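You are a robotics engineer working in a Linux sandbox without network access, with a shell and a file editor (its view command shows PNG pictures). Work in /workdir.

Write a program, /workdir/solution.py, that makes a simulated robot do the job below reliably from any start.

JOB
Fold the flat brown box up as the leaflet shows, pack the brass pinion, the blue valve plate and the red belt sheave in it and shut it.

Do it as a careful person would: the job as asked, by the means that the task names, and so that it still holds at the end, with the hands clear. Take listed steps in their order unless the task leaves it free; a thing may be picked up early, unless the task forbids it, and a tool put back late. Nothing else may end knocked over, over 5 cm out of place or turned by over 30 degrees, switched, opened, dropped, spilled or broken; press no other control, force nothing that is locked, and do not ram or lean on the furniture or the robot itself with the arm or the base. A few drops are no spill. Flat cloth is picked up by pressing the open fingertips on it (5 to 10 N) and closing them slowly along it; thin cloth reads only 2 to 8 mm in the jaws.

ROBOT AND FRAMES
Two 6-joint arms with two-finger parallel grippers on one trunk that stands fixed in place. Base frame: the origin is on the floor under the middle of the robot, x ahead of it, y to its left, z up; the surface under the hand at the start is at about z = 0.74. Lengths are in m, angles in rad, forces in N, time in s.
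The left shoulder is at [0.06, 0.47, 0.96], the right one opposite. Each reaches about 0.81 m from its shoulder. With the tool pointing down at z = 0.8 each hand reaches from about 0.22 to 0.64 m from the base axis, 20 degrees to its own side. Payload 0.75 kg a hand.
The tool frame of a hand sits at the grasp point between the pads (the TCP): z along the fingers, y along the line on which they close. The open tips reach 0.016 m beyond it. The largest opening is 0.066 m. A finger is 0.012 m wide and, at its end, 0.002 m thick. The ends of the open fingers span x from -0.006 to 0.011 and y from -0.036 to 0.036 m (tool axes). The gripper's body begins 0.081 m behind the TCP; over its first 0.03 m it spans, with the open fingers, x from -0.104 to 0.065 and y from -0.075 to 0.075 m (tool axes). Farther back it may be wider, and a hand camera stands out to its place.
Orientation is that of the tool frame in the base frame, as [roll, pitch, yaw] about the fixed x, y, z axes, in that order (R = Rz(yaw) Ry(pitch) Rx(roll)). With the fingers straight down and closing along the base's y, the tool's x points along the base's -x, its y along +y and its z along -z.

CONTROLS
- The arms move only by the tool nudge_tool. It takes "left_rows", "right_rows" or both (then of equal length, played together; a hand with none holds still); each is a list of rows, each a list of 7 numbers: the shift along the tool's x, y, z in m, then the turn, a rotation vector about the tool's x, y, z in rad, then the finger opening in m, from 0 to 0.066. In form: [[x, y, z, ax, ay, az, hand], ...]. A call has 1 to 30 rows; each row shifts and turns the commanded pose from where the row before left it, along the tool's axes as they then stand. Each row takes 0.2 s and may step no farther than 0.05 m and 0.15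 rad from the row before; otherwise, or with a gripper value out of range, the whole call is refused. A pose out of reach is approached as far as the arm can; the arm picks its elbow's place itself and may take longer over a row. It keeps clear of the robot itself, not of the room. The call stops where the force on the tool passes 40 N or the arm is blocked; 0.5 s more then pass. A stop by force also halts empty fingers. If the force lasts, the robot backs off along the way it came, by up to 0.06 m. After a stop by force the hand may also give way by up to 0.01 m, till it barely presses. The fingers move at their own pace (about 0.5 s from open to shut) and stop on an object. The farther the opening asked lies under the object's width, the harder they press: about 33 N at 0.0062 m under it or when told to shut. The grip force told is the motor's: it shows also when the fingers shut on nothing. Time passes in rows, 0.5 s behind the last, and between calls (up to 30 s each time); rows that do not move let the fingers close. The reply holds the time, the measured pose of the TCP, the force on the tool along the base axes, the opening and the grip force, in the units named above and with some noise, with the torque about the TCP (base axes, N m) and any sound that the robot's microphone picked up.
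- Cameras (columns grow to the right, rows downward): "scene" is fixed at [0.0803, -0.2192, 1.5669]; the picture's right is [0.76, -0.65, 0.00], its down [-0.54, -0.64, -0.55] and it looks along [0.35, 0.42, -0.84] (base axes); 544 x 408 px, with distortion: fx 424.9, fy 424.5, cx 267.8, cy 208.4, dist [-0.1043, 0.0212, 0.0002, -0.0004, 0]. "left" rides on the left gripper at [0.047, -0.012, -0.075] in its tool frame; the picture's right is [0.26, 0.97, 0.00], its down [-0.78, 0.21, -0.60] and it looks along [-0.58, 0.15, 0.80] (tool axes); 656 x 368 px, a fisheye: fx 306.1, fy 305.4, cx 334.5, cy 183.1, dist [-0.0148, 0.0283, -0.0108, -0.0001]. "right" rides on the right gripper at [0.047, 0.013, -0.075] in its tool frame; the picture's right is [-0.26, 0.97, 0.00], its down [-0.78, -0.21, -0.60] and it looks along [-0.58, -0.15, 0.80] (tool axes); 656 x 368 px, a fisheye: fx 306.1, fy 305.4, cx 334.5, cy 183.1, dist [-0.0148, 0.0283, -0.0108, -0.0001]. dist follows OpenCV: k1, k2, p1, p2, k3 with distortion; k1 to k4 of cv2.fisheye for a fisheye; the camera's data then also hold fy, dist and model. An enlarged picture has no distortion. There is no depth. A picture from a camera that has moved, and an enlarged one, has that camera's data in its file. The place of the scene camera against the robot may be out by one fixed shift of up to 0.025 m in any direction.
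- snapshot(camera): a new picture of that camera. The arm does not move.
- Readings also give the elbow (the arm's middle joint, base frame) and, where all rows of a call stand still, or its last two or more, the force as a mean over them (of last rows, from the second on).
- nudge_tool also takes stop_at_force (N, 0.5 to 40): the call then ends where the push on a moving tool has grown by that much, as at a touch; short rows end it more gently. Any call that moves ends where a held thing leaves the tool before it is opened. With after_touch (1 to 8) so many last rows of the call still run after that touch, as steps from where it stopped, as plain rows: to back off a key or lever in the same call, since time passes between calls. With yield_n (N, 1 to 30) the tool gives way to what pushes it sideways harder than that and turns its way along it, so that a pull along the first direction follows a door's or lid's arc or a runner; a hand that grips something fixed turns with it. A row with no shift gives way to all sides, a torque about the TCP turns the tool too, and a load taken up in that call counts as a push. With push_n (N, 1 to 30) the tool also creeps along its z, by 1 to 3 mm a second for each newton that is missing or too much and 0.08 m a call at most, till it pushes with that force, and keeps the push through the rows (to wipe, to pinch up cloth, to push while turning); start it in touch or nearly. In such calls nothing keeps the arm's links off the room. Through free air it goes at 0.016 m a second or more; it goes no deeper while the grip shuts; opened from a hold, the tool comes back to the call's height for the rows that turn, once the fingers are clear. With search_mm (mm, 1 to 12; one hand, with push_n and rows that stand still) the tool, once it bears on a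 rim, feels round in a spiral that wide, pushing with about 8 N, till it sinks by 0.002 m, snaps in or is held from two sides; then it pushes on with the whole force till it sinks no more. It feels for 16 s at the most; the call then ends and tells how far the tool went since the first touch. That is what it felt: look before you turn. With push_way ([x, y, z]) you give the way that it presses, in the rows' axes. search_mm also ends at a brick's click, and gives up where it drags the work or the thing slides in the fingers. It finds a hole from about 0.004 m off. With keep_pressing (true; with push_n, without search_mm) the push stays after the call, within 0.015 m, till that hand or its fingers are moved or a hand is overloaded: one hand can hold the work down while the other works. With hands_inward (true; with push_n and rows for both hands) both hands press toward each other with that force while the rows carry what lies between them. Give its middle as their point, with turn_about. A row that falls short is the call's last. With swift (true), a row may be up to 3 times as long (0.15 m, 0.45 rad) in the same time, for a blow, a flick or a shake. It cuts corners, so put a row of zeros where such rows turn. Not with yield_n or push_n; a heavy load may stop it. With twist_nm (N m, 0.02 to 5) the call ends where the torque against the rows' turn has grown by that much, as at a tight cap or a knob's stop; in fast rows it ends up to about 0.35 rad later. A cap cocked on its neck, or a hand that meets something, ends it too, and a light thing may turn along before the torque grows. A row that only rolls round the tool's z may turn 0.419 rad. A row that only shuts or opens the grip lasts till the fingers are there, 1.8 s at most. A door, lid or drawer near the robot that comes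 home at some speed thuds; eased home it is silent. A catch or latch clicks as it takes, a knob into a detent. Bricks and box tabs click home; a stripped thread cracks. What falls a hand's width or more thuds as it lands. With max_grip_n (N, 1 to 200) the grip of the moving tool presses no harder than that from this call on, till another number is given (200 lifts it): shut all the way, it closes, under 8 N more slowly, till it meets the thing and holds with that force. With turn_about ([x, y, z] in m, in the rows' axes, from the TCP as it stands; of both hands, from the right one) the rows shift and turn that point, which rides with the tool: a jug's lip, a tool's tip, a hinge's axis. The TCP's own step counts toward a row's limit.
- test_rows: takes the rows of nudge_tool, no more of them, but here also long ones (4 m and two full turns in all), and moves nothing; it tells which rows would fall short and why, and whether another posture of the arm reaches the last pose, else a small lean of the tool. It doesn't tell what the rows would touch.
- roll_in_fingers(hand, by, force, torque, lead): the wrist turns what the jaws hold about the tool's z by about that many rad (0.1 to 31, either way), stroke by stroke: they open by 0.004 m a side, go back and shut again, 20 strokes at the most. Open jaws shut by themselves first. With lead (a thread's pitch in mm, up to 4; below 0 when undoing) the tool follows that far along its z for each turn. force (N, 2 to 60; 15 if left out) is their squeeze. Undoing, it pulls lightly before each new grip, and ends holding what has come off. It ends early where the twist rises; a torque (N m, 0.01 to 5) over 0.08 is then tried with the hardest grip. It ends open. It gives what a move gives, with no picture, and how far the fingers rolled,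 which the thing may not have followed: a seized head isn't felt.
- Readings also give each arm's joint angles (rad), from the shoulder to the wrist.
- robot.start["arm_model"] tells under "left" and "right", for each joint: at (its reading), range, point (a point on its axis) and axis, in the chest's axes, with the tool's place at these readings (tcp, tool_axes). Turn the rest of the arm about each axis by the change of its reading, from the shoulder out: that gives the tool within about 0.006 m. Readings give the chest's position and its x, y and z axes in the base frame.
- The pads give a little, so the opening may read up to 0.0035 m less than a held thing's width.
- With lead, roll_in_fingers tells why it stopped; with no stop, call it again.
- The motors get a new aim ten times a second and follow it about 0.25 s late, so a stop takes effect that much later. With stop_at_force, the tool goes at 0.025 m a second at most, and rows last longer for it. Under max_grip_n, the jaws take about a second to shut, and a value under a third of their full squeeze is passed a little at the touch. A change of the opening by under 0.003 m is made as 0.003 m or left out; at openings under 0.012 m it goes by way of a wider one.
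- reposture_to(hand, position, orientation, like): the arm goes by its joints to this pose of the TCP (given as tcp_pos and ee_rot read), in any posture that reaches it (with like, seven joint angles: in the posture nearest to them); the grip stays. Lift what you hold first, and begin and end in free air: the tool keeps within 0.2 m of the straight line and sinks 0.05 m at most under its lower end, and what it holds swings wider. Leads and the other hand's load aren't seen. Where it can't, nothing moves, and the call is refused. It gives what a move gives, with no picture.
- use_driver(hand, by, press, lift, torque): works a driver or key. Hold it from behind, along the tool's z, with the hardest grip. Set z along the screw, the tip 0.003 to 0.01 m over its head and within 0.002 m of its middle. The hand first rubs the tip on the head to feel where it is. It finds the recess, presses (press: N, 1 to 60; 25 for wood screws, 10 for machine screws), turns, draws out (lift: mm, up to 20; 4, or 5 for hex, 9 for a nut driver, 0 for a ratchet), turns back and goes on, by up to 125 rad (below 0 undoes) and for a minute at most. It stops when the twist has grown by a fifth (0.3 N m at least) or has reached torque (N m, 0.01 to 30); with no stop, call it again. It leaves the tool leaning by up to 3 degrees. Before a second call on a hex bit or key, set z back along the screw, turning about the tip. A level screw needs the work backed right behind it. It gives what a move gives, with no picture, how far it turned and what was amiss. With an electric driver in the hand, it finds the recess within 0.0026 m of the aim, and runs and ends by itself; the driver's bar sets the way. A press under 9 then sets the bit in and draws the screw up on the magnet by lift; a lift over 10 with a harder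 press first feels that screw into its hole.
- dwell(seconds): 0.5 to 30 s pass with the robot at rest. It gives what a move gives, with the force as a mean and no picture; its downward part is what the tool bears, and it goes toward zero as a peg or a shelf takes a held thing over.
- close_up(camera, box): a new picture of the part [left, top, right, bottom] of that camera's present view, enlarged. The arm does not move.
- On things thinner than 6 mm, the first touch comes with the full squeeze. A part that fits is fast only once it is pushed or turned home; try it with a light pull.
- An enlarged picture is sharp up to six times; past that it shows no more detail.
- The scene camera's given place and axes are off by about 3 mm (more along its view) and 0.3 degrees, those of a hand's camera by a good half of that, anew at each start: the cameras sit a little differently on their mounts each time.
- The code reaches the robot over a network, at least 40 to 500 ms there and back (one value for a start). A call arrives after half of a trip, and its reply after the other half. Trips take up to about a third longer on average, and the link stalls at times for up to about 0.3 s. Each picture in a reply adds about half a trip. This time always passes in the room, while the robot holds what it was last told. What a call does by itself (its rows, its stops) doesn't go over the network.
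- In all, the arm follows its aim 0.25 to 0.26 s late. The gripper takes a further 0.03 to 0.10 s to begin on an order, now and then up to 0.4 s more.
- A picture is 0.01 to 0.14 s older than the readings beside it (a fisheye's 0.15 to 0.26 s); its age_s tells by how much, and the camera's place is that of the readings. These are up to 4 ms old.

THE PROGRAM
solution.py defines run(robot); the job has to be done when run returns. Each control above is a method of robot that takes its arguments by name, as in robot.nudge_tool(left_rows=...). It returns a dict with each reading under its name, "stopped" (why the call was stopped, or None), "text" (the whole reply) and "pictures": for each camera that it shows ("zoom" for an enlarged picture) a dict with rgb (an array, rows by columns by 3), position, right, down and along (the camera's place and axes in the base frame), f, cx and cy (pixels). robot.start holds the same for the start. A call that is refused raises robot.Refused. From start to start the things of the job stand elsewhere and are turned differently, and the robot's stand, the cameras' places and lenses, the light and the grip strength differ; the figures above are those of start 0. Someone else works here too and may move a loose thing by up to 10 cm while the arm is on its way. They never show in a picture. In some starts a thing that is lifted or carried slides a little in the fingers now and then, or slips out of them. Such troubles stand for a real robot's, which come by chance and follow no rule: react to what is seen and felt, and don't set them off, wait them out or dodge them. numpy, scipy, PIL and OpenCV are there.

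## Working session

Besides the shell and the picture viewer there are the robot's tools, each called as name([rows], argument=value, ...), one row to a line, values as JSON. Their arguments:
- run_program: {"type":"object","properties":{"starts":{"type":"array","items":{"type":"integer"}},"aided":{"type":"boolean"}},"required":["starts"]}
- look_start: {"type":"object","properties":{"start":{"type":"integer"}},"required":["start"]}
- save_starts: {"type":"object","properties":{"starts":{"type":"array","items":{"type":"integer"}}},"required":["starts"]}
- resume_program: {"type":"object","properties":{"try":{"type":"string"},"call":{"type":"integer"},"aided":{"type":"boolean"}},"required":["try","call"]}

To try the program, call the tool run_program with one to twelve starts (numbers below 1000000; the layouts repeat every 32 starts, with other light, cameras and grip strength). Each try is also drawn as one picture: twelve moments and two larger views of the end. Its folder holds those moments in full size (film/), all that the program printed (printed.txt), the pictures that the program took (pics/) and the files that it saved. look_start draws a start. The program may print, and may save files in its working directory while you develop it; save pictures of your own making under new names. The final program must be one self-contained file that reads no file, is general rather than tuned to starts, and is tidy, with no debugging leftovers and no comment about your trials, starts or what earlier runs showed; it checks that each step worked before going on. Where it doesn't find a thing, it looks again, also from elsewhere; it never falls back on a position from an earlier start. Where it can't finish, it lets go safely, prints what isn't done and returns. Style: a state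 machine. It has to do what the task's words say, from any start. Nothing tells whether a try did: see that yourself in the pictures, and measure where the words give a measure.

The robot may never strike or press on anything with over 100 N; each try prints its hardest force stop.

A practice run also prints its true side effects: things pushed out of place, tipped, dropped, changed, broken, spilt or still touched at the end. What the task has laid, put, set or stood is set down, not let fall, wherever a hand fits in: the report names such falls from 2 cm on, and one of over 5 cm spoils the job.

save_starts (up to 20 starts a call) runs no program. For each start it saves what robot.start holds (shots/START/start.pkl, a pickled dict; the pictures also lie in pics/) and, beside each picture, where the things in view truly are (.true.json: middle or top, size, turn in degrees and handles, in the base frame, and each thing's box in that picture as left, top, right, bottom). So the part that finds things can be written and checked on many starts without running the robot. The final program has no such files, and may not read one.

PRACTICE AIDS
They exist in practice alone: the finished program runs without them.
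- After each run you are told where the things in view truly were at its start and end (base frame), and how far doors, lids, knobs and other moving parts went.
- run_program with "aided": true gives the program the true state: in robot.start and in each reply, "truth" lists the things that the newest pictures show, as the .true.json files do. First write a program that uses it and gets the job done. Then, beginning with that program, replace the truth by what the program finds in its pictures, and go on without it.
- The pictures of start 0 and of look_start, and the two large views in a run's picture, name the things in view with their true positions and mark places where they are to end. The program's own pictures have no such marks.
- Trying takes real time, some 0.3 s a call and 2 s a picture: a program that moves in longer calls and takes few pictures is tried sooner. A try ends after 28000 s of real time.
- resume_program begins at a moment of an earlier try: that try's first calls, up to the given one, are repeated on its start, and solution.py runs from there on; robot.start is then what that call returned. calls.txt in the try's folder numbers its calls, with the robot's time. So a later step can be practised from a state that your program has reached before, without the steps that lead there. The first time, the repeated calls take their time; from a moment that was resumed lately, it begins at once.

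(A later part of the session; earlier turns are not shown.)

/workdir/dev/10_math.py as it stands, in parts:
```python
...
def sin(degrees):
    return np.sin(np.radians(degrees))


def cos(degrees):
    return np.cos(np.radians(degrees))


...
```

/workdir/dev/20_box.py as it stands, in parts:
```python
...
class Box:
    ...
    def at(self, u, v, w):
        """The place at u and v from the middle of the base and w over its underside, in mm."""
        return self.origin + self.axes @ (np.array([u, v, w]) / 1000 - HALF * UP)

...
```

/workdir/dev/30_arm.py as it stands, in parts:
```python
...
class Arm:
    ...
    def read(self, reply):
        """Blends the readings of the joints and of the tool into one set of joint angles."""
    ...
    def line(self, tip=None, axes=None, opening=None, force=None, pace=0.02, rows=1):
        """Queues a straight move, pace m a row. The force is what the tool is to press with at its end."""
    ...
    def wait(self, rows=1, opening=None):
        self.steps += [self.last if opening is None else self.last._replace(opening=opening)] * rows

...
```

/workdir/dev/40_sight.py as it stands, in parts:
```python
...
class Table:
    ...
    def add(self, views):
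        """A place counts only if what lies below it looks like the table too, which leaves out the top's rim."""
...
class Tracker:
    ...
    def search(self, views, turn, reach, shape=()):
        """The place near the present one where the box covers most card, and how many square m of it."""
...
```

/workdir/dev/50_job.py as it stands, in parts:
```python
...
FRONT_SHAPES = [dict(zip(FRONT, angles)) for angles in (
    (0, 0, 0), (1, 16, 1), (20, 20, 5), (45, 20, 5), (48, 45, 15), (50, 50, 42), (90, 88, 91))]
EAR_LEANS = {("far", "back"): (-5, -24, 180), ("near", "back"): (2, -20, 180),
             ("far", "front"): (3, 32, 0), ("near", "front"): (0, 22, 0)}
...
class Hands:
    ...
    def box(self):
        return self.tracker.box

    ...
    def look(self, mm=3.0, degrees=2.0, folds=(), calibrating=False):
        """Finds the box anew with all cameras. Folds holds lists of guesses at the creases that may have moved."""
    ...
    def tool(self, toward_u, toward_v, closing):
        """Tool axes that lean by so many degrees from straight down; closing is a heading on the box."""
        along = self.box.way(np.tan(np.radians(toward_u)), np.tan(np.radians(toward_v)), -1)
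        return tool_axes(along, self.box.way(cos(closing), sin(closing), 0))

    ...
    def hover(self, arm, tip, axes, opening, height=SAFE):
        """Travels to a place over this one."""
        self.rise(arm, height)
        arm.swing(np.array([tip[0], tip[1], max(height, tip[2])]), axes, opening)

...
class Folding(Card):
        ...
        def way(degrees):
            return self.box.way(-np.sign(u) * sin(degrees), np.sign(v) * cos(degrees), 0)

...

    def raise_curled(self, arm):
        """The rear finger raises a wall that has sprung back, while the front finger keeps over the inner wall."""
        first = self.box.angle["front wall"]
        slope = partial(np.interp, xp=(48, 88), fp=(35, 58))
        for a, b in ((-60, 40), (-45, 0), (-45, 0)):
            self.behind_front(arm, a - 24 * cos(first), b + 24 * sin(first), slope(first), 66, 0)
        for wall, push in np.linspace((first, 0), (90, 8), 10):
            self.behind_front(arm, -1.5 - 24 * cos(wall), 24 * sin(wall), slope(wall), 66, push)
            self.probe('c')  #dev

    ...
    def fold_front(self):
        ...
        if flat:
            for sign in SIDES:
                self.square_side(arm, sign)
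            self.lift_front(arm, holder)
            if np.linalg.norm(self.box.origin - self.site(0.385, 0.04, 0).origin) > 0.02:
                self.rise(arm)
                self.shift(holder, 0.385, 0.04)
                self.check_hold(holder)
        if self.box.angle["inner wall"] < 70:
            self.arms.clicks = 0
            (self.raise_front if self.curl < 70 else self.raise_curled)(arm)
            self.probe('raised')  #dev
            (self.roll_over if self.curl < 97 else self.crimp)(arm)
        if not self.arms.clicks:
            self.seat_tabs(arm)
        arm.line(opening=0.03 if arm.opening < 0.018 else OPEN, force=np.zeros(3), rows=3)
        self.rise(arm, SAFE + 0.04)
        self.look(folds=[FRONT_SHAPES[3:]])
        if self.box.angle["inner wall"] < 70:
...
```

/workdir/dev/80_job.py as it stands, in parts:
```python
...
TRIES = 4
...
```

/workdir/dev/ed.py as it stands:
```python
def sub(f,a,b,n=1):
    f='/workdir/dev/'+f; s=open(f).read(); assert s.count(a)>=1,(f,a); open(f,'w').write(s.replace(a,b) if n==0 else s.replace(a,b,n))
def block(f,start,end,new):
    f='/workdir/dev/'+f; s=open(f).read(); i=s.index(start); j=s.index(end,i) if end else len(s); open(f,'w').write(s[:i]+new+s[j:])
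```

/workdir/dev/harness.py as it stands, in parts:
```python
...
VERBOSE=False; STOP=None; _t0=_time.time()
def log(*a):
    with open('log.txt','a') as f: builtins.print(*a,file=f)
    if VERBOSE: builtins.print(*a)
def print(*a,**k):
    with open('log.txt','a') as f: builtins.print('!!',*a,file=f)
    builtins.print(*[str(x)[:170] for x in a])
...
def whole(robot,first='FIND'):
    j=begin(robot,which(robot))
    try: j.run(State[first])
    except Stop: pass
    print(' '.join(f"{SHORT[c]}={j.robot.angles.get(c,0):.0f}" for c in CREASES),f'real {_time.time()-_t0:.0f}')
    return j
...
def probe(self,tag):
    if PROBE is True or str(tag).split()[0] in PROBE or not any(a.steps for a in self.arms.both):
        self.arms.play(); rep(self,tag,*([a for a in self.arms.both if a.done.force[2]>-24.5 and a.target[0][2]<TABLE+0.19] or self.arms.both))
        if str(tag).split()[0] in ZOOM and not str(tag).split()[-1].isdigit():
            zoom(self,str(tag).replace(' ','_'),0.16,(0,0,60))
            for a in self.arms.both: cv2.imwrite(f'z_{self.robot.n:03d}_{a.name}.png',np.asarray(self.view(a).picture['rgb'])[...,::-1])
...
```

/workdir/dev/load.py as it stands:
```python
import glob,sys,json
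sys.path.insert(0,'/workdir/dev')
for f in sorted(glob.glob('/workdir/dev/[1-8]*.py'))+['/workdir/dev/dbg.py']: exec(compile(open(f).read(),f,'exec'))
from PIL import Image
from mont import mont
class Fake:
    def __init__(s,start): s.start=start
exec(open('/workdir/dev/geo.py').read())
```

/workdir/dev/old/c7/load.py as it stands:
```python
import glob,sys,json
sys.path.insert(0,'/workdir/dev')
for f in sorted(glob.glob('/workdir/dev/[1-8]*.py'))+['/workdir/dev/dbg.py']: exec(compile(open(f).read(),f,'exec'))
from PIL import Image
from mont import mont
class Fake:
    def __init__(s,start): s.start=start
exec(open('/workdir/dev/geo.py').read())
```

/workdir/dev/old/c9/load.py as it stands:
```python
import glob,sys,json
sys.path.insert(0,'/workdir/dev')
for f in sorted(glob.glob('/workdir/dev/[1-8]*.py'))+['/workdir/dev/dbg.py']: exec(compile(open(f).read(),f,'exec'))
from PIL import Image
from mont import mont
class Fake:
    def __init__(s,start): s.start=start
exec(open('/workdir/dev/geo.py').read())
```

View /workdir/runs/138_start230/d_184.jpg

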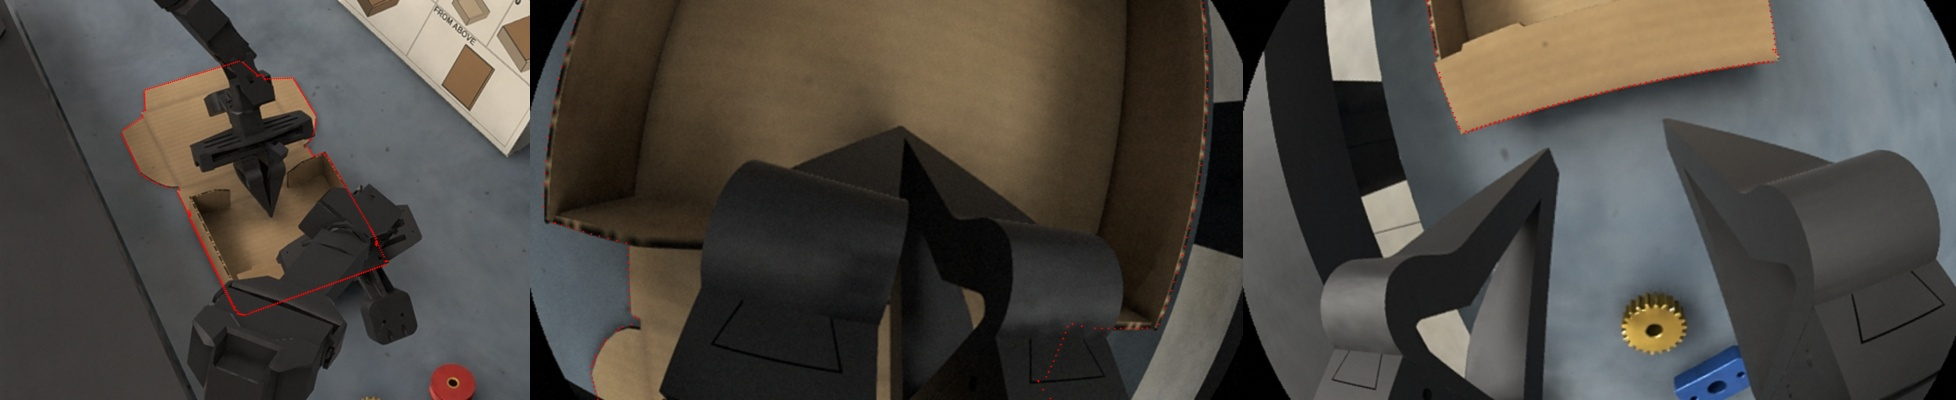

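```bash
cd /workdir; cat dev/30_arm.py; grep -h WRIST runs/138_*/log.txt | head -40
```

```text
# The arms. A pose is that of the point where the shut fingertips meet.

UPPER_ARM, BEND, FOREARM, HAND = 0.30586, 0.1961, 0.300, 0.1997
TIP = np.array([0.0025, 0.0, 0.016])
OPEN = 0.066
LOWEST = np.array([-3.0, -1.75, 0.40, -3.0, -1.78, -3.0])
HIGHEST = np.array([3.0, 1.20, 3.00, 3.0, 2.14, 3.0])
STIFFNESS = np.array([73.0, 280.0, 215.0, 58.0, 85.0, 25.0])
FRICTION = np.array([4.7, 12.5, 8.0, 2.0, 1.5, 5.0]) / 1000
SAG = np.array([0.0, -8.0, 3.0, 0.0, -2.5, 0.0]) / 1000

Step = namedtuple("Step", "q opening force")


class OutOfReach(Trouble):
    pass


class Arm:
    """One arm: its kinematics, what is known of its errors, and the steps that it is to take next."""

    def __init__(self, name, reply):
        self.name = name
        self.side = 1 if name == "left" else -1
        self.shoulder = np.array([0.06, 0.47 * self.side, reply["chest position"][2]])
        self.home = np.array([0.38, 0.06 + 0.28 * self.side, TABLE + 0.2])
        self.signs = np.array([-1, 1, 1, -1, 1, -1.0]) if name == "left" else np.ones(6)
        self.offset, self.shift, self.bias = np.zeros(6), np.zeros(3), SAG.copy()
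        self.read(reply)
        self.anchor(self.opening)
        self.adrift = False

    def chain(self, q):
        """Fingertip pose and Jacobian of a faultless arm."""
        waist = rz(q[0])
        elbow = self.shoulder + waist @ ry(q[1] + BEND)[:, 2] * UPPER_ARM
        forearm = waist @ ry(q[1] + q[2])
        wrist = elbow + forearm[:, 2] * FOREARM
        rolled = forearm @ rz(q[3])
        axes = rolled @ ry(q[4]) @ rz(q[5])
        tip = wrist + axes @ (TIP + HAND * UP)
        turns = np.array([UP, waist[:, 1], waist[:, 1], forearm[:, 2], rolled[:, 1], axes[:, 2]])
        points = np.array([self.shoulder, self.shoulder, elbow, wrist, wrist, wrist])
        return tip, axes, np.vstack([np.cross(turns, tip - points).T, turns.T])

    def place(self, q):
        """The true pose at these joint readings."""
        tip, axes, _ = self.chain(q + self.offset)
        return tip + self.shift, axes

    def solve(self, tip, axes, near):
        """The joint readings, nearest to those given, at which the true pose is this one."""
        d = tip - self.shift - axes @ (TIP + HAND * UP) - self.shoulder
        c = (d @ d - UPPER_ARM ** 2 - FOREARM ** 2) / (2 * UPPER_ARM * FOREARM)
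        if abs(c) > 1:
            raise OutOfReach(f"the {self.name} arm does not reach {np.round(tip, 3)}")
        bend = np.arccos(c)
        q1 = np.arctan2(d[1], d[0])
        q2 = np.arctan2(np.hypot(d[0], d[1]), d[2]) - np.arctan2(FOREARM * np.sin(bend), UPPER_ARM + FOREARM * c) - BEND
        m = (rz(q1) @ ry(q2 + bend + BEND)).T @ axes
        q4, q5, q6 = np.arctan2(m[1, 2], m[0, 2]), np.arccos(np.clip(m[2, 2], -1, 1)), np.arctan2(m[2, 1], -m[2, 0])
        both = wrap(np.array([[q1, q2, bend + BEND, q4, q5, q6],
                              [q1, q2, bend + BEND, q4 + np.pi, -q5, q6 + np.pi]]) - self.offset)
        q = min(both, key=lambda q: np.abs(q - near).sum())
        if (q < LOWEST).any() or (q > HIGHEST).any():
            raise OutOfReach(f"the {self.name} arm meets a joint limit at {np.round(tip, 3)}")
        return q

    def stretch(self, tip, axes):
        """How far the wrist is from the shoulder at this pose."""
        return np.linalg.norm(tip - (HAND + TIP[2]) * axes[:, 2] - self.shoulder)

    def read(self, reply):
        """Blends the readings of the joints and of the tool into one set of joint angles."""
        joints = reply[self.name + "_joint angles"]
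        q = np.array(joints[:2] + joints[3:]) * self.signs
        tip, axes, jacobian = self.chain(q)
        told = Rotation.from_euler("xyz", reply[self.name + "_ee_rot"]).as_matrix()
        miss = np.r_[reply[self.name + "_tcp_pos"] + axes @ TIP - tip, rotvec(told @ axes.T)]
        weight = 1 / np.array([0.0003] * 3 + [0.002] * 3)
        system = np.vstack([jacobian * weight[:, None], np.eye(6) / 0.0007])
        self.q = q + np.linalg.lstsq(system, np.r_[miss * weight, np.zeros(6)], rcond=None)[0]
        self.opening = reply[self.name + "_gripper_width"]
        self.force = np.array(reply[self.name + "_contact_force"])

    def anchor(self, opening):
        """Takes the pose that the arm reads for the robot's own aim, until a rest in free air tells better."""
        self.aim, self.way, self.steps, self.adrift = self.q.copy(), np.zeros(6), [], True
        self.done = Step(self.q.copy(), min(opening, OPEN), np.zeros(3))

    @property
    def last(self):
        return self.steps[-1] if self.steps else self.done

    @property
    def pose(self):
        return self.place(self.q)

    @property
    def target(self):
        return self.place(self.last.q)

    @property
    def miss(self):
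        return self.pose[0] - self.place(self.done.q)[0]

    def line(self, tip=None, axes=None, opening=None, force=None, pace=0.02, rows=1):
        """Queues a straight move, pace m a row. The force is what the tool is to press with at its end."""
        first = self.last
        start, was = self.target
        tip, axes = start if tip is None else np.asarray(tip), was if axes is None else axes
        opening = first.opening if opening is None else opening
        force = first.force if force is None else np.asarray(force, float)
        turn = rotvec(was.T @ axes)
        rows = max(rows, int(np.ceil(max(np.linalg.norm(tip - start), 0.25 * np.linalg.norm(turn)) / pace)))
        for share in np.arange(1, rows + 1) / rows:
            q = self.solve(start + (tip - start) * share, was @ rotation(turn * share), self.last.q)
            self.steps.append(Step(q, opening, first.force + (force - first.force) * share))

    def swing(self, tip, axes, opening=None):
        """Queues a move by the joints that eases to its end."""
        first = self.last
        q = self.solve(tip, axes, first.q * [1, 1, 1, 0.3, 0, 0.3] + [0, 0, 0, 0, 1, 0])
        probes = [self.chain(first.q + (q - first.q) * share) for share in np.linspace(0, 1, 9)]
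        rows = 2 + int(8 * max(max(np.linalg.norm(b[0] - a[0]) / 0.042, np.linalg.norm(rotvec(a[1].T @ b[1])) / 0.13)
                               for a, b in zip(probes, probes[1:])))
        shares = np.cumsum(np.minimum(np.arange(rows, 0, -1) ** 2, 6))
        self.steps += [Step(first.q + (q - first.q) * share, first.opening if opening is None else opening, np.zeros(3))
                       for share in shares / shares[-1]]

    def wait(self, rows=1, opening=None):
        self.steps += [self.last if opening is None else self.last._replace(opening=opening)] * rows

    def command(self, step):
        """The joint aims that bring the arm to a step against its friction, its sag and the load."""
        was, now = (s.q + self.chain(s.q)[2][:3].T @ s.force / STIFFNESS for s in (self.done, step))
        if step.force[2] < -15 and np.allclose(step.q, self.done.q, atol=1e-4):
            was = step.q
        self.way, self.done = np.clip(self.way + (now - was) / 0.001, -1, 1), step
        return now + self.bias + FRICTION * self.way

    def learn(self):
        """Takes note of how far from its aim a free arm has come to rest."""
        if self.done.force.any() or self.target[0][2] < TABLE + 0.015:
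            return
        if self.adrift:
            self.aim, self.adrift = self.aim + self.q - self.done.q, False
        elif np.linalg.norm(self.miss) < 0.012:
            self.bias = self.bias + 0.5 * (self.done.q - self.q)

    def row(self, aim, opening):
        (tip, axes, _), (new_tip, new_axes, _) = self.chain(self.aim), self.chain(aim)
        self.aim = aim
        shift = axes.T @ (new_tip - new_axes @ TIP - tip) + TIP
        return [*map(float, shift), *map(float, rotvec(axes.T @ new_axes)), float(np.clip(opening, 0, OPEN))]

    def parts(self, aim):
        """Into how many rows the way to this aim has to be cut."""
        (tip, axes, _), (new_tip, new_axes, _) = self.chain(self.aim), self.chain(aim)
        return 1 + int(max(np.linalg.norm(new_tip - tip) / 0.045, np.linalg.norm(rotvec(axes.T @ new_axes)) / 0.14))


class Arms:
    """Plays the queued steps of both arms together."""

    def __init__(self, robot):
        self.robot, self.reply, self.clicks = robot, robot.start, 0
        self.left, self.right = self.both = Arm("left", robot.start), Arm("right", robot.start)

    def take(self, reply):
        self.reply = reply
        for arm in self.both:
            arm.read(reply)

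    def untwist(self, arm):
        """Leaves it to the robot to take a free arm home whose wrist has flipped."""
        if abs(arm.q[3]) > 1.4 and arm.q[4] < 0.1 and arm.pose[0][2] > TABLE + 0.05:
            usual = self.robot.start[arm.name + "_joint angles"]
            self.take(self.robot.reposture_to(hand=arm.name, position=arm.home.tolist(),
                                              orientation=[np.pi, 0.0, np.pi], like=usual))
            arm.anchor(arm.opening)

    def level(self):
        """Lets the arm with fewer steps wait for the other."""
        longest = max(len(arm.steps) for arm in self.both)
        for arm in self.both:
            arm.wait(longest - len(arm.steps))

    def rows(self, plan):
        """One call's rows from the start of the plan, and for each row the entry of the plan that it leads to."""
        rows, entries = {arm.name + "_rows": [] for arm in self.both}, []
        for index, entry in enumerate(plan):
            parts = max(arm.parts(aim) for arm, (aim, _) in zip(self.both, entry))
            if len(entries) + parts > 30:
                break
            for left in range(parts, 0, -1):
                for arm, (aim, opening) in zip(self.both, entry):
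                    rows[arm.name + "_rows"].append(arm.row(arm.aim + (aim - arm.aim) / left, opening))
            entries += [index] * parts
        return rows, entries

    def play(self, carrying=False):
        """Card that slips from between the fingers stops a call too; the move then goes on."""
        travelling = [arm for arm in self.both if np.abs(arm.last.q - arm.done.q).max() > 0.05 and not carrying]
        idle = [arm for arm in self.both if not arm.steps]
        self.level()
        plan = [[(arm.aim if arm in idle else arm.command(step), step.opening) for arm, step in zip(self.both, steps)]
                for steps in zip(self.left.steps, self.right.steps)]
        for arm in self.both:
            arm.steps = []
        slips = 0
        while plan:
            rows, entries = self.rows(plan)
            self.take(self.robot.nudge_tool(**rows))
            barred = re.search(r".*(out of reach|would meet).*", self.reply["text"])
            stop = self.reply["stopped"] or (barred[0] if barred else "")
            self.clicks += str(self.reply.get("heard")).count("click")
            if not stop:
                plan = plan[entries[-1] + 1:]
                continue
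            row = re.search(r"row (\d+)", stop)
            plan = plan[entries[min(int(row[1]), len(entries)) - 1 if row else -1]:]
            if carrying or slips > 10 or "held thing" not in stop:
                for arm, (_, opening) in zip(self.both, plan[0]):
                    arm.anchor(opening)
                raise Trouble(f"a move was cut short: {stop}")
            self.halted(self.both, stop)  #dev
            slips += 1
            for arm in self.both:
                arm.aim = arm.q.copy()
        for arm in travelling:
            arm.learn()
   WRIST 305 left q3 2.04 q5 0.19 q6 2.01
   WRIST 309 left q3 1.98 q5 0.14 q6 1.82
   WRIST 235 left q3 1.91 q5 0.23 q6 2.09
   WRIST 59 right q3 1.27 q5 0.19 q6 0.15
   WRIST 60 right q3 2.39 q5 0.19 q6 0.0
   WRIST 277 left q3 1.94 q5 0.23 q6 2.23
   WRIST 281 left q3 1.91 q5 0.15 q6 2.14
   WRIST 253 left q3 1.94 q5 0.22 q6 2.27
   WRIST 257 left q3 1.92 q5 0.14 q6 2.19
   WRIST 220 right q3 2.3 q5 0.25 q6 0.04
   WRIST 265 left q3 1.95 q5 0.22 q6 2.27
   WRIST 269 left q3 1.92 q5 0.14 q6 2.18
   WRIST 38 right q3 1.75 q5 0.18 q6 1.25
   WRIST 39 right q3 2.38 q5 0.18 q6 0.02
   WRIST 193 right q3 2.42 q5 0.17 q6 0.13
   WRIST 194 right q3 1.05 q5 0.24 q6 0.83
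   WRIST 246 left q3 1.93 q5 0.22 q6 2.18
   WRIST 250 left q3 1.9 q5 0.16 q6 2.09
   WRIST 32 right q3 1.84 q5 0.21 q6 1.39
   WRIST 33 right q3 2.27 q5 0.21 q6 0.05
   WRIST 186 right q3 2.31 q5 0.2 q6 0.08
   WRIST 248 left q3 1.94 q5 0.24 q6 2.24
   WRIST 252 left q3 1.92 q5 0.16 q6 2.14
   WRIST 254 left q3 1.94 q5 0.23 q6 2.26
   WRIST 258 left q3 1.92 q5 0.15 q6 2.22
   WRIST 251 left q3 1.91 q5 0.18 q6 2.09
   WRIST 248 left q3 1.93 q5 0.23 q6 2.19
   WRIST 252 left q3 1.9 q5 0.15 q6 2.11
   WRIST 244 left q3 1.95 q5 0.18 q6 2.18
   WRIST 248 left q3 1.93 q5 0.11 q6 2.07
```

```bash
cd /workdir; mkdir -p dev/old/c17a && cp dev/*.py dev/old/c17a/; sed -n 1,75p dev/20_box.py; python3 - <<'E'
exec(open('dev/ed.py').read())
sub('50_job.py','''    def raise_curled(self, arm):''','''    def flatten_top(self, arm):
        """Where the inner wall's crease has taken most of the bend, the ends of the shut fingers set the wall top."""
        def go(a, b, elevation, push, **how):
            axes = self.tool(0, 90 - elevation, 0)
            arm.line(self.box.at(0, a - 76.5, b + 1.5), axes, 0.0, self.box.way(0, *push), **how)

        first = self.box.angle["front wall"]
        self.hover(arm, self.box.at(0, -125, 0), self.tool(0, 38, 0), 0.0)
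        go(-25 - 34 * cos(first), 34 * sin(first) - 4, 52, (0, 0))
        for wall, push in np.linspace((first, 0), (90, 4), 6):
            go(-6 - 34 * cos(wall), 34 * sin(wall) - 4, 52, (push, 0))
        self.probe('up')  #dev
        go(-3, 45, 52, (3, 0), rows=3)
        go(2, 48, 55, (3, -5), rows=3)
        self.probe('on')  #dev
        go(5, 45, 85, (3, -30), rows=8)
        arm.wait(14)
        self.probe('flat')  #dev
        go(3, 47, 70, (2, -3), rows=4)
        go(-25, 42, 60, (0, 0), rows=4)
        self.hover(arm, self.box.at(0, -130, 110), self.tool(*EAR_LEANS["near", "front"]), 0.036)
        self.look(folds=[FRONT_SHAPES[3:]])

    def raise_curled(self, arm):''')
sub('50_job.py','''        if self.box.angle["inner wall"] < 70:
            self.arms.clicks = 0
''','''        elif self.curl > 90 and self.box.angle["front wall"] < 75:
            self.flatten_top(arm)
        if self.box.angle["front wall"] < 75 or self.box.angle["inner wall"] < 70:
            self.arms.clicks = 0
''')
E
dev/mk runs/138_start230/state_179_FRONT_WALL.pkl <<'E'
PROBE=['up','on','flat','raised']; TRIES=1; STOP='BACK_WALL'; VERBOSE=True
def run(robot): whole(robot,'FRONT_WALL')
E
```

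```text
# The blank: outlines in mm in the frame of its base (u across, v toward the lid, w up)

HALF = 0.0015
MIDDLE = 63
SIDE = [(91.5, -75), (136.5, -75), (136.5, 75), (91.5, 75)]
FRONT_EAR = [(94, -73.5), (94, -133), (125, -133), (135, -113), (135, -73.5)]
BACK_EAR = [(94, 73.5), (135, 73.5), (135, 105), (125, 125.5), (94, 125.5)]
WING = [(86, 127.5), (92, 129), (98, 132), (107, 140.5), (116, 152.5), (124.5, 168), (124.5, 244), (86, 258)]


def mirrored(outline):
    return [(-u, v) for u, v in outline[::-1]]


def symmetric(half):
    return half + mirrored(half)


# name: parent, a point on the crease, the axis about which it folds up, outline
PANELS = {
    "base": (None, (0, 0), (0, 0), symmetric([(91.5, -76.5), (91.5, 76.5)])),
    "far side": ("base", (91.5, 0), (0, -1), SIDE),
    "near side": ("base", (-91.5, 0), (0, 1), mirrored(SIDE)),
    "far front ear": ("far side", (0, -73.5), (-1, 0), FRONT_EAR),
    "near front ear": ("near side", (0, -73.5), (-1, 0), mirrored(FRONT_EAR)),
    "far back ear": ("far side", (0, 73.5), (1, 0), BACK_EAR),
    "near back ear": ("near side", (0, 73.5), (1, 0), mirrored(BACK_EAR)),
    "front wall": ("base", (0, -76.5), (-1, 0), symmetric([(93, -123), (93, -83), (91.5, -76.5)])),
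    "wall top": ("front wall", (0, -121.5), (-1, 0), symmetric([(88.5, -128.2), (88.5, -121.5)])),
    "inner wall": ("wall top", (0, -128.2), (-1, 0),
                   symmetric([(33, -172.5), (34, -176), (66, -176), (67, -172.5), (85.5, -172.5), (88.5, -128.2)])),
    "back wall": ("base", (0, 76.5), (1, 0), symmetric([(91.5, 76.5), (91.5, 123)])),
    "lid": ("back wall", (0, 121.5), (1, 0), symmetric([(88, 121.5), (88, 266.5)])),
    "far wing": ("lid", (86, 0), (0, -1), WING),
    "near wing": ("lid", (-86, 0), (0, 1), mirrored(WING)),
    "flap": ("lid", (0, 265), (1, 0), symmetric([(83, 265), (71, 302)])),
}
NAMES = list(PANELS)
CREASES = NAMES[1:]


def carried_by(name):
    """The creases between a panel and the base."""
    return [] if name == "base" else [name] + carried_by(PANELS[name][0])


def margin(u, v):
    """How far a point of the blank keeps from its cuts and creases, in mm."""
    return max(cv2.pointPolygonTest(np.float32(panel[3]), (u, v), True) for panel in PANELS.values())


def outline_samples(spacing=3.0):
    rows = []
    for index, name in enumerate(NAMES):
        corners = np.array(PANELS[name][3], float)
        for a, b in zip(corners, np.roll(corners, -1, 0)):
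            length = np.linalg.norm(b - a)
            t = (b - a) / length
            rows += [(index, *(a + t * s), t[1], -t[0]) for s in np.arange(2, length - 1.9, spacing)]
    rows = np.array(rows)
    flat = np.zeros(len(rows))
    return rows[:, 0].astype(int), np.c_[rows[:, 1:3] / 1000, flat], np.c_[rows[:, 3:], flat]


def panel_raster(name):
    """The panel drawn at two pixels a mm, with the middle of the base at row 400 and column 300."""
    image = np.zeros((1040, 600), np.uint8)
    cv2.fillPoly(image, [np.int32((np.array(PANELS[name][3]) * 2 + (300, 400)) * 16)], 1, shift=4)
    return image.astype(bool)


EDGE_PANEL, EDGE_POINT, EDGE_NORMAL = outline_samples()
RASTERS = [panel_raster(name) for name in NAMES]
```

resume_program(try="138_start230", call=179, aided=true)

```text
start 230: the program ran to its end; ended at 456 s after 28 calls; force stops 0; side effects: none; picture: runs/139_start230/film.png
truly, at the start (base frame, m): flat brown box middle [0.382, 0.317, 0.741], turned 2.0 degrees; brass pinion middle [0.418, 0.002, 0.749], turned 59.0 degrees; flat brown box inside top [0.382, 0.319, 0.743], turned 2.0 degrees; blue valve plate middle [0.515, 0.026, 0.749], turned 59.0 degrees; red belt sheave middle [0.465, -0.183, 0.749], turned -172.0 degrees; flat brown box right side middle [0.497, 0.321, 0.741], turned to 0.0 degrees (shut 90.0, open 0.0); flat brown box back wall middle [0.379, 0.417, 0.741], turned to -0.0 degrees (shut 90.0, open 0.0); flat brown box front wall middle [0.386, 0.218, 0.741], turned to -0.0 degrees (shut 90.0, open 0.0); flat brown box right back ear middle [0.493, 0.42, 0.741], turned to 0.0 degrees (shut 90.0, open 0.0); flat brown box wall top middle [0.387, 0.192, 0.741], turned to -0.0 degrees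 (shut 90.0, open 0.0); flat brown box left side middle [0.268, 0.313, 0.741], turned to 0.0 degrees (shut 90.0, open 0.0); flat brown box right front ear middle [0.5, 0.22, 0.741], turned to -0.0 degrees (shut 90.0, open 0.0); flat brown box inner wall middle [0.388, 0.167, 0.741], turned to 0.0 degrees (shut 90.0, open 0.0); flat brown box left back ear middle [0.265, 0.412, 0.741], turned to 0.0 degrees (shut 90.0, open 0.0); flat brown box left front ear middle [0.272, 0.212, 0.741], turned to -0.0 degrees (shut 90.0, open 0.0); flat brown box lid middle [0.376, 0.511, 0.741], turned to 0.0 degrees (shut 90.0, open 0.0)
truly, at the end (base frame, m): flat brown box middle [0.384, 0.038, 0.742], turned -1.0 degrees; brass pinion middle [0.371, -0.233, 0.749], turned 44.0 degrees; flat brown box inside top [0.384, 0.039, 0.743], turned -1.0 degrees; blue valve plate middle [0.412, -0.31, 0.749], turned 25.0 degrees; red belt sheave middle [0.473, -0.233, 0.749], turned -179.0 degrees; flat brown box lid flap middle [0.387, 0.32, 0.742], turned to 0.0 degrees (shut 90.0, open 0.0); flat brown box wall top middle [0.382, -0.066, 0.781], turned to 35.8 degrees (shut 90.0, open 0.0); flat brown box lid middle [0.386, 0.231, 0.742], turned to -0.0 degrees (shut 90.0, open 0.0); flat brown box inner wall middle [0.383, -0.045, 0.791], turned to 74.3 degrees (shut 90.0, open 0.0); flat brown box left lid wing middle [0.282, 0.235, 0.742], turned to 0.1 degrees (shut 90.0, open 0.0); flat brown box right lid wing middle [0.49, 0.233, 0.742], turned to 0.1 degrees (shut 90.0, open 0.0); flat brown box front wall middle [0.382, -0.053, 0.76], turned to 52.8 degrees (shut 90.0, open 0.0); flat brown box left front ear middle [0.32, -0.035, 0.764], turned to 88.9 degrees (shut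 90.0, open 0.0); flat brown box right front ear middle [0.446, -0.037, 0.764], turned to 89.0 degrees (shut 90.0, open 0.0); flat brown box back wall middle [0.385, 0.137, 0.742], turned to 0.0 degrees (shut 90.0, open 0.0); flat brown box left back ear middle [0.318, 0.111, 0.764], turned to 90.7 degrees (shut 90.0, open 0.0)
truly, parts that move: flat brown box right side turns from 90 (shut) to 0 (open) degrees: 0 at the start, 0 to 152.2 on the way, 90 at the end; flat brown box back wall turns from 90 (shut) to 0 (open) degrees: -0 at the start, -0 to 0.1 on the way, 0 at the end; flat brown box front wall turns from 90 (shut) to 0 (open) degrees: -0 at the start, -0 to 91.4 on the way, 52.8 at the end; flat brown box right back ear turns from 90 (shut) to 0 (open) degrees: 0 at the start, -47.7 to 124.6 on the way, 93.8 at the end; flat brown box wall top turns from 90 (shut) to 0 (open) degrees: -0 at the start, -0.1 to 67 on the way, 35.8 at the end; flat brown box left side turns from 90 (shut) to 0 (open) degrees: 0 at the start, 0 to 151.5 on the way, 89.7 at the end; flat brown box right front ear turns from 90 (shut) to 0 (open) degrees: -0 at the start, -47.7 to 130.6 on the way, 89 at the end; flat brown box inner wall turns from 90 (shut) to 0 (open) degrees: 0 at the start, 0 to 130.4 on the way, 74.3 at the end
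## call 179 FRONT_WALL real 413
look 184 [271, 97, 158] m0.01 t=390 d[1 1]1 @[0.383, 0.038]-1 IW=74/58(3)
   up fS=90 nS=90 fFE=90 nFE=90 fBE=94 nBE=91 FW=91 WT=32 IW=74 @=[0.383, 0.038]-1 | r [2 -82 32] e[2 0 0] F[-5 -12  3] g0.0
   on  | r [5 -81 43] e[5 -6 -6] F[-5 -12  5] g0.0
   flat fFE=110 nFE=110 WT=41 IW=71 | l [0 38 5] e[0 0 0] F[1 1 27] g0.0 | r [5 -80 46] e[5 -9 0] F[-6 -14 33] g0.0
look 191 [272, 98, 162] m0.01 t=406 d[1 1]1 @[0.383, 0.038]-1 nFE=92/90 WT=32/50(4) IW=71/50(4)
   raised fFE=92 nFE=92 WT=32 | r [-1 -49 43] e[-1 1 0] F[-8 -16  6] g66.1
   crimped fFE=90 nFE=90 WT=67 IW=113 | r [-1 -72 30] e[-1 1 0] F[-6 -17 24] g9.9
   seated WT=60 IW=119 | r [1 -72 12] e[1 1 2] F[-5 -7 6] g8.4
   pushed WT=56 IW=116 | r [0 -72  9] e[0 1 0] F[7 11 -5] g16.3
   pushed  | r [0 -72  8] e[0 1 -2] F[8 12 -4] g16.3
   pushed IW=118 | r [-1 -72  7] e[-1 1 -2] F[7 11 -5] g16.3
look 202 [287, 99, 191] m0.01 t=443 d[1 2]1 @[0.383, 0.038]-1 nFE=89/90 WT=36/43 IW=74/56
Trying to roll the front wall over the ears: the front wall has sprung back
look 207 [336, 491, 492] m0.00 t=454 d[0 1]1 @[0.384, 0.038]-1 FW=53/53 WT=36/54(3) IW=74/52(3)
Not done: roll the front wall over the ears, raise the back wall, pack the three parts, fold the lid's far wing, fold the lid's near wing, fold the lid's flap, shut the l
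fS=90 nS=90 fFE=89 nFE=89 fBE=94 nBE=91 FW=53 WT=36 IW=74 BW=0 L=-0 fW=0 nW=0 FL=0 real 518
```

```bash
cd /workdir; python3 - <<'E'
exec(open('dev/ed.py').read())
block('50_job.py','''        go(-25 - 34 * cos(first)''','''        arm.wait(14)
        self.probe('flat')''','''        go(-25 - 38 * cos(first), 38 * sin(first) - 4, 52, (0, 0))
        for wall, radius in np.linspace((first, 38), (82, 50), 7):
            go(-6 - radius * cos(wall), radius * sin(wall) - 4, 52, (1, 1))
        self.probe('up')  #dev
        go(1, 48.5, 52, (4, 0), rows=4)
        self.probe('on')  #dev
        go(4, 46, 75, (10, -28), rows=8)
''')
E
sed -n 502,528p dev/50_job.py
dev/mk runs/138_start230/state_179_FRONT_WALL.pkl <<'E'
PROBE=['up','on','flat','raised']; TRIES=1; STOP='BACK_WALL'; VERBOSE=True
def run(robot): whole(robot,'FRONT_WALL')
E
```

```text
    def flatten_top(self, arm):
        """Where the inner wall's crease has taken most of the bend, the ends of the shut fingers set the wall top."""
        def go(a, b, elevation, push, **how):
            axes = self.tool(0, 90 - elevation, 0)
            arm.line(self.box.at(0, a - 76.5, b + 1.5), axes, 0.0, self.box.way(0, *push), **how)

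        first = self.box.angle["front wall"]
        self.hover(arm, self.box.at(0, -125, 0), self.tool(0, 38, 0), 0.0)
        go(-25 - 38 * cos(first), 38 * sin(first) - 4, 52, (0, 0))
        for wall, radius in np.linspace((first, 38), (82, 50), 7):
            go(-6 - radius * cos(wall), radius * sin(wall) - 4, 52, (1, 1))
        self.probe('up')  #dev
        go(1, 48.5, 52, (4, 0), rows=4)
        self.probe('on')  #dev
        go(4, 46, 75, (10, -28), rows=8)
        arm.wait(14)
        self.probe('flat')  #dev
        go(3, 47, 70, (2, -3), rows=4)
        go(-25, 42, 60, (0, 0), rows=4)
        self.hover(arm, self.box.at(0, -130, 110), self.tool(*EAR_LEANS["near", "front"]), 0.036)
        self.look(folds=[FRONT_SHAPES[3:]])

    def raise_curled(self, arm):
        """The rear finger raises a wall that has sprung back, while the front finger keeps over the inner wall."""
        first = self.box.angle["front wall"]
        slope = partial(np.interp, xp=(48, 88), fp=(35, 58))
        for a, b in ((-60, 40), (-45, 0), (-45, 0)):
```

resume_program(try="138_start230", call=179, aided=true)

```text
start 230: the program ran to its end; ended at 455 s after 28 calls; force stops 0; side effects: none; picture: runs/140_start230/film.png
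truly, at the start (base frame, m): flat brown box middle [0.382, 0.317, 0.741], turned 2.0 degrees; brass pinion middle [0.418, 0.002, 0.749], turned 59.0 degrees; flat brown box inside top [0.382, 0.319, 0.743], turned 2.0 degrees; blue valve plate middle [0.515, 0.026, 0.749], turned 59.0 degrees; red belt sheave middle [0.465, -0.183, 0.749], turned -172.0 degrees; flat brown box right side middle [0.497, 0.321, 0.741], turned to 0.0 degrees (shut 90.0, open 0.0); flat brown box back wall middle [0.379, 0.417, 0.741], turned to -0.0 degrees (shut 90.0, open 0.0); flat brown box front wall middle [0.386, 0.218, 0.741], turned to -0.0 degrees (shut 90.0, open 0.0); flat brown box right back ear middle [0.493, 0.42, 0.741], turned to 0.0 degrees (shut 90.0, open 0.0); flat brown box wall top middle [0.387, 0.192, 0.741], turned to -0.0 degrees (shut 90.0, open 0.0); flat brown box left side middle [0.268, 0.313, 0.741], turned to 0.0 degrees (shut 90.0, open 0.0); flat brown box right front ear middle [0.5, 0.22, 0.741], turned to -0.0 degrees (shut 90.0, open 0.0); flat brown box inner wall middle [0.388, 0.167, 0.741], turned to 0.0 degrees (shut 90.0, open 0.0); flat brown box left back ear middle [0.265, 0.412, 0.741], turned to 0.0 degrees (shut 90.0, open 0.0); flat brown box left front ear middle [0.272, 0.212, 0.741], turned to -0.0 degrees (shut 90.0, open 0.0); flat brown box lid middle [0.376, 0.511, 0.741], turned to 0.0 degrees (shut 90.0, open 0.0)
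truly, at the end (base frame, m): flat brown box middle [0.384, 0.038, 0.742], turned -1.0 degrees; brass pinion middle [0.371, -0.233, 0.749], turned 44.0 degrees; flat brown box inside top [0.384, 0.04, 0.743], turned -1.0 degrees; blue valve plate middle [0.412, -0.31, 0.749], turned 25.0 degrees; red belt sheave middle [0.473, -0.233, 0.749], turned -179.0 degrees; flat brown box lid flap middle [0.387, 0.321, 0.742], turned to 0.0 degrees (shut 90.0, open 0.0); flat brown box wall top middle [0.382, -0.066, 0.781], turned to 36.4 degrees (shut 90.0, open 0.0); flat brown box lid middle [0.386, 0.232, 0.742], turned to -0.0 degrees (shut 90.0, open 0.0); flat brown box inner wall middle [0.383, -0.045, 0.79], turned to 74.3 degrees (shut 90.0, open 0.0); flat brown box left lid wing middle [0.282, 0.236, 0.742], turned to 0.1 degrees (shut 90.0, open 0.0); flat brown box right lid wing middle [0.49, 0.233, 0.742], turned to 0.1 degrees (shut 90.0, open 0.0); flat brown box front wall middle [0.383, -0.052, 0.759], turned to 52.4 degrees (shut 90.0, open 0.0); flat brown box left front ear middle [0.32, -0.035, 0.764], turned to 88.9 degrees (shut 90.0, open 0.0); flat brown box right front ear middle [0.446, -0.036, 0.764], turned to 89.2 degrees (shut 90.0, open 0.0); flat brown box back wall middle [0.385, 0.138, 0.742], turned to 0.0 degrees (shut 90.0, open 0.0); flat brown box left back ear middle [0.318, 0.112, 0.764], turned to 90.7 degrees (shut 90.0, open 0.0)
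truly, parts that move: flat brown box right side turns from 90 (shut) to 0 (open) degrees: 0 at the start, 0 to 90.8 on the way, 90.4 at the end; flat brown box back wall turns from 90 (shut) to 0 (open) degrees: -0 at the start, -0 to -0 on the way, 0 at the end; flat brown box front wall turns from 90 (shut) to 0 (open) degrees: -0 at the start, -0 to 90.6 on the way, 52.4 at the end; flat brown box right back ear turns from 90 (shut) to 0 (open) degrees: 0 at the start, 0 to 93.8 on the way, 93.8 at the end; flat brown box wall top turns from 90 (shut) to 0 (open) degrees: -0 at the start, -0 to 68.3 on the way, 36.4 at the end; flat brown box left side turns from 90 (shut) to 0 (open) degrees: 0 at the start, 0 to 90.6 on the way, 89.8 at the end; flat brown box right front ear turns from 90 (shut) to 0 (open) degrees: -0 at the start, -0 to 93.5 on the way, 89.2 at the end; flat brown box inner wall turns from 90 (shut) to 0 (open) degrees: 0 at the start, 0 to 119.1 on the way, 74.3 at the end
## call 179 FRONT_WALL real 1
look 184 [272, 99, 159] m0.01 t=390 d[1 1]1 @[0.383, 0.038]-1 IW=74/58(3)
   up fS=90 nS=90 fFE=89 nFE=89 fBE=94 nBE=91 FW=76 WT=32 IW=74 @=[0.383, 0.038]-1 | r [2 -86 50] e[2 3 3] F[0 -3 -6] g0.0
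   on FW=65 IW=76 | r [-6 -65 55] e[-6 11 5] F[-5 -6 3] g0.0
   flat fFE=94 nFE=94 FW=62 WT=36 IW=87 | l [-1 37 5] e[-1 -1 0] F[1 -1 27] g0.0 | r [-8 -64 46] e[-8 8 -2] F[0 -7 25] g0.0
look 191 [280, 97, 224] m0.01 t=406 d[1 1]1 @[0.383, 0.038]-1 FW=41/40 WT=32/42 IW=74/61
   raised fFE=90 nFE=90 FW=90 WT=32 IW=74 | r [-1 -49 43] e[-1 1 0] F[-8 -18  5] g66.1
   crimped WT=68 IW=112 | r [-1 -72 32] e[-1 2 1] F[-6 -16 23] g9.9
   seated WT=60 IW=119 | r [1 -71 13] e[1 2 3] F[-5 -7 5] g8.4
   pushed WT=57 IW=115 | r [0 -70 11] e[0 3 1] F[7 11 -3] g16.3
   pushed IW=117 | r [0 -71  8] e[0 2 -1] F[7 11 -4] g16.3
   pushed  | r [-1 -71  7] e[-1 2 -2] F[8 11 -5] g16.3
look 202 [285, 98, 193] m0.01 t=443 d[0 2]1 @[0.384, 0.038]-1 FW=52/51 WT=36/44 IW=74/56
Trying to roll the front wall over the ears: the front wall has sprung back
look 207 [331, 494, 475] m0.00 t=454 d[0 2]1 @[0.384, 0.038]-1 WT=36/52(3)
Not done: roll the front wall over the ears, raise the back wall, pack the three parts, fold the lid's far wing, fold the lid's near wing, fold the lid's flap, shut the l
fS=90 nS=90 fFE=89 nFE=89 fBE=94 nBE=91 FW=52 WT=36 IW=74 BW=0 L=-0 fW=0 nW=0 FL=0 real 102
```

```bash
cd /workdir; python3 - <<'E'
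import glob,re
rows=[]
for f in sorted(glob.glob('runs/1[1-3][0-9]_start*/log.txt')):
    t=open(f).read()
    m=re.search(r'## call \d+ FRONT_WALL(.*?)(## call|\Z)',t,re.S)
    if not m or '## call 0 FIND' not in t: continue
    s=m[1]
    k=re.search(r'look.* WT=(\d+)/(\d+)\S*( IW=(\d+)/(\d+))?',s)
    if not k or 'est@' in k[0]: continue
    st={'WT':int(k[1]),'IW':int(k[4] or 0)}; out=[f"k{st['WT']},{st['IW']}"]
    for l in s[k.end():].split('\n'):
        w=l.split()
        if w and w[0] in('eased','seated','pushed','pressed','topped','rolled'):
            for c in st:
                x=re.search(c+r'=(\d+)',l)
                if x: st[c]=int(x[1])
            out.append(f"{w[0][:2]}{st['WT']},{st['IW']}")
    n=int(re.search(r'start(\d+)',f)[1])
    rows.append((n%32,n,f[5:8],' '.join(out)))
seen=set()
for r in sorted(rows,key=lambda r:(r[0],r[1],-int(r[2]))):
    if r[1] in seen: continue
    seen.add(r[1]); print(*r)
E
cat dev/dry.py
```

```text
0 0 123 k20,5 ro87,28
1 161 126 k17,0 to98,11 ro95,56 se86,77 se80,100 pu80,100 pr88,92
2 162 126 k12,2 to80,16 ro92,55 se73,107 pu79,100 pr83,96
3 3 126 k18,2 to98,13 ro89,58 se76,94 se70,108 pu79,100 pr82,97
4 164 126 k8,2 to67,52 ro39,22 se5,9
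4 228 138 k8,4 ea56,6 se70,108 pu79,100 pr85,94
5 165 126 k13,0 to81,15 ro94,54 se70,108 pu79,100 pr85,94
5 229 138 k16,0 ea63,2 se87,76 se80,100 pu82,97 pr86,93
6 166 126 k16,0 to98,11
6 230 138 k7,18 ea11,62 se56,123 pu49,120 pu49,120 pu49,123
7 167 126 k12,0 to98,11 ro90,58 se70,109 pu79,100 pr82,96
7 231 138 k14,3 ea62,6 se70,108 pu80,100 pr85,94
8 8 123 k14,0 ro91,18 se97,62 se80,100 pu80,98 pr91,88
8 232 138 k14,0 ea60,3 se70,109 pu79,100 pr88,91
9 169 126 k13,0 to94,12 ro84,64 se80,101 pu80,99 pr85,94
9 233 138 k16,0 ea62,2 se96,62 se70,108 pu79,100 pr86,93
10 170 126 k15,0 to96,12 ro81,69 se79,101 pu79,98 pr85,94
10 234 138 k10,2 ea60,4 se96,62 se70,109 pu80,99 pr86,93
11 171 126 k19,4 to93,15 ro40,95 se80,100 pu80,100 pr80,98
11 235 138 k17,3 ea60,5 se81,99 pu84,95 pr88,91
12 172 126 k9,3 to93,16 ro80,71 se80,100 pu80,100 pr87,92
12 236 138 k12,0 ea58,4 se80,100 pu80,100 pr90,89
13 173 132 k12,0 to97,19 ro97,50 se95,64 se70,108 pu80,100 pr88,91
13 237 138 k12,0 ea63,4 se70,108 pu80,99 pr86,93
14 174 132 k11,0 to98,12 ro98,46 se96,62 se70,108 pu80,99 pr83,96
14 238 138 k12,2 ea60,4 se73,99 se80,101 pu80,98 pr90,89
15 175 132 k14,0 to96,9 ro98,45 se70,107 pu80,99 pr86,93
16 176 132 k14,0 to98,11 ro98,48 se77,103 pu81,98 pr85,94
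17 177 132 k13,0 to98,12 ro98,43 se81,100 pu81,98 pr88,91
18 178 132 k15,0 to97,9 ro97,48 se73,99 se80,99 pu80,99 pr86,93
19 179 132 k10,11 to93,27 ro96,48 se79,101 pu81,98 pr83,96
20 20 126 k17,0 to95,13 ro79,72 se72,108 pu79,100 pr86,93
20 180 132 k14,0 to97,10 ro97,52 se70,109 pu80,99 pr86,93
21 21 123 k18,0 ro96,21 se96,62 se81,100 pu81,98 pr87,92
22 182 132 k10,0 to96,10 ro98,49 se70,108 pu80,99 pr86,92
23 183 132 k14,0 to97,9 ro97,49 se80,100 pu80,98 pr86,93
24 184 132 k13,0 to96,12 ro98,39 se70,105 pu80,99 pr84,95
25 25 123 k13,0 ro98,44 se96,62 se80,100 pu80,98 pr89,90
26 26 123 k10,5 ro99,30 se97,62 se81,100 pu81,97 pr88,91
26 58 123 k9,7 ro98,49 se70,109 pu80,99 pr86,93
26 218 138 k6,10 ea54,13 se74,106 pu80,99 pr83,96
27 187 132 k10,0 to98,11 ro98,44 se70,108 pu79,100 pr86,93
28 28 123 k6,7 ro99,34 se96,62 se81,100 pu81,97 pr90,89
28 60 123 k6,0 ro99,36 se70,108 pu79,100 pr90,89
29 29 123 k19,2 ro96,24 se96,61 se70,107 pu80,99 pr87,92
29 61 123 k18,0 ro98,39 se98,62 se70,108 pu80,100 pr86,93
# offline walk-through with clearance figures
exec(open('/workdir/dev/load.py').read())
import pickle
class Dry(Job):
    verbose=True
    def look(self,*a,**k): self.arms.play(); return [99]*3
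def _play(self,**o):
    import inspect
    who=[f.function for f in inspect.stack()[1:4] if f.function not in ('look','<module>')]
    if not any(a.steps for a in self.both): return
    n=max(len(a.steps) for a in self.both); self.level(); box=self.job.box
    gap=(1e9,0); body={a.name:(1e9,'') for a in self.both}; q3={a.name:9 for a in self.both}; q5=dict(q3); dq=dict.fromkeys(q3,0); xm=dict(q3); xx=dict.fromkeys(q3,0); last=None
    for i,st in enumerate(zip(*[a.steps for a in self.both])):
        if last is not None and all(np.allclose(s.q,l.q) for s,l in zip(st,last)): continue
        C=[]
        for k,(a,s) in enumerate(zip(self.both,st)):
            c=cloud(*a.place(s.q),s.opening); C.append(np.vstack(c)[::3]); P=c[2][::2]
            g={SHORT.get(k,k):v for k,v in panel_gap(box,P[P[:,2]<TABLE+0.26]).items()} if (P[:,2]<TABLE+0.26).any() else {}; g['table']=(P[:,2].min()-TABLE)*1000
            m=min(g,key=g.get); body[a.name]=min(body[a.name],(g[m],f'{m}@{i}'))
            q3[a.name]=min(q3[a.name],s.q[2]); q5[a.name]=min(q5[a.name],abs(s.q[4])); low=C[-1][C[-1][:,2]<0.875]
            if len(low): xm[a.name]=min(xm[a.name],low[:,0].min()); xx[a.name]=max(xx[a.name],low[:,0].max())
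            if last is not None: dq[a.name]=max(dq[a.name],np.abs(s.q-last[k].q).max())
        gap=min(gap,(cKDTree(C[0]).query(C[1])[0].min()*1000,i)); last=st
    print(f"{'/'.join(who[:2]):28s} n={n:3d} gap={gap[0]:.0f}@{gap[1]} "+' | '.join(f"{a.name[0]}: body {body[a.name][0]:.0f} {body[a.name][1]} q3 {q3[a.name]:.2f} q5 {q5[a.name]:.2f} dq {dq[a.name]:.2f} x {xm[a.name]:.2f}..{xx[a.name]:.2f} q456 {np.round(a.steps[-1].q[3:],1)}" for a in self.both))
    for a in self.both: a.done=a.steps[-1]; a.q=a.done.q.copy(); a.opening=a.done.opening; a.steps=[]

Arms.play=_play
def dry(x,y,yaw=0,angles={}):
    job=Dry(Fake(pickle.load(open('/workdir/shots/8/start.pkl','rb')))); job.arms.job=job; job.tracker.box=Box(x,y,np.radians(yaw)).copy(angles); return job
Dry.probe=lambda s,t:None
Dry.note=Dry.found=lambda s,*a:None
```

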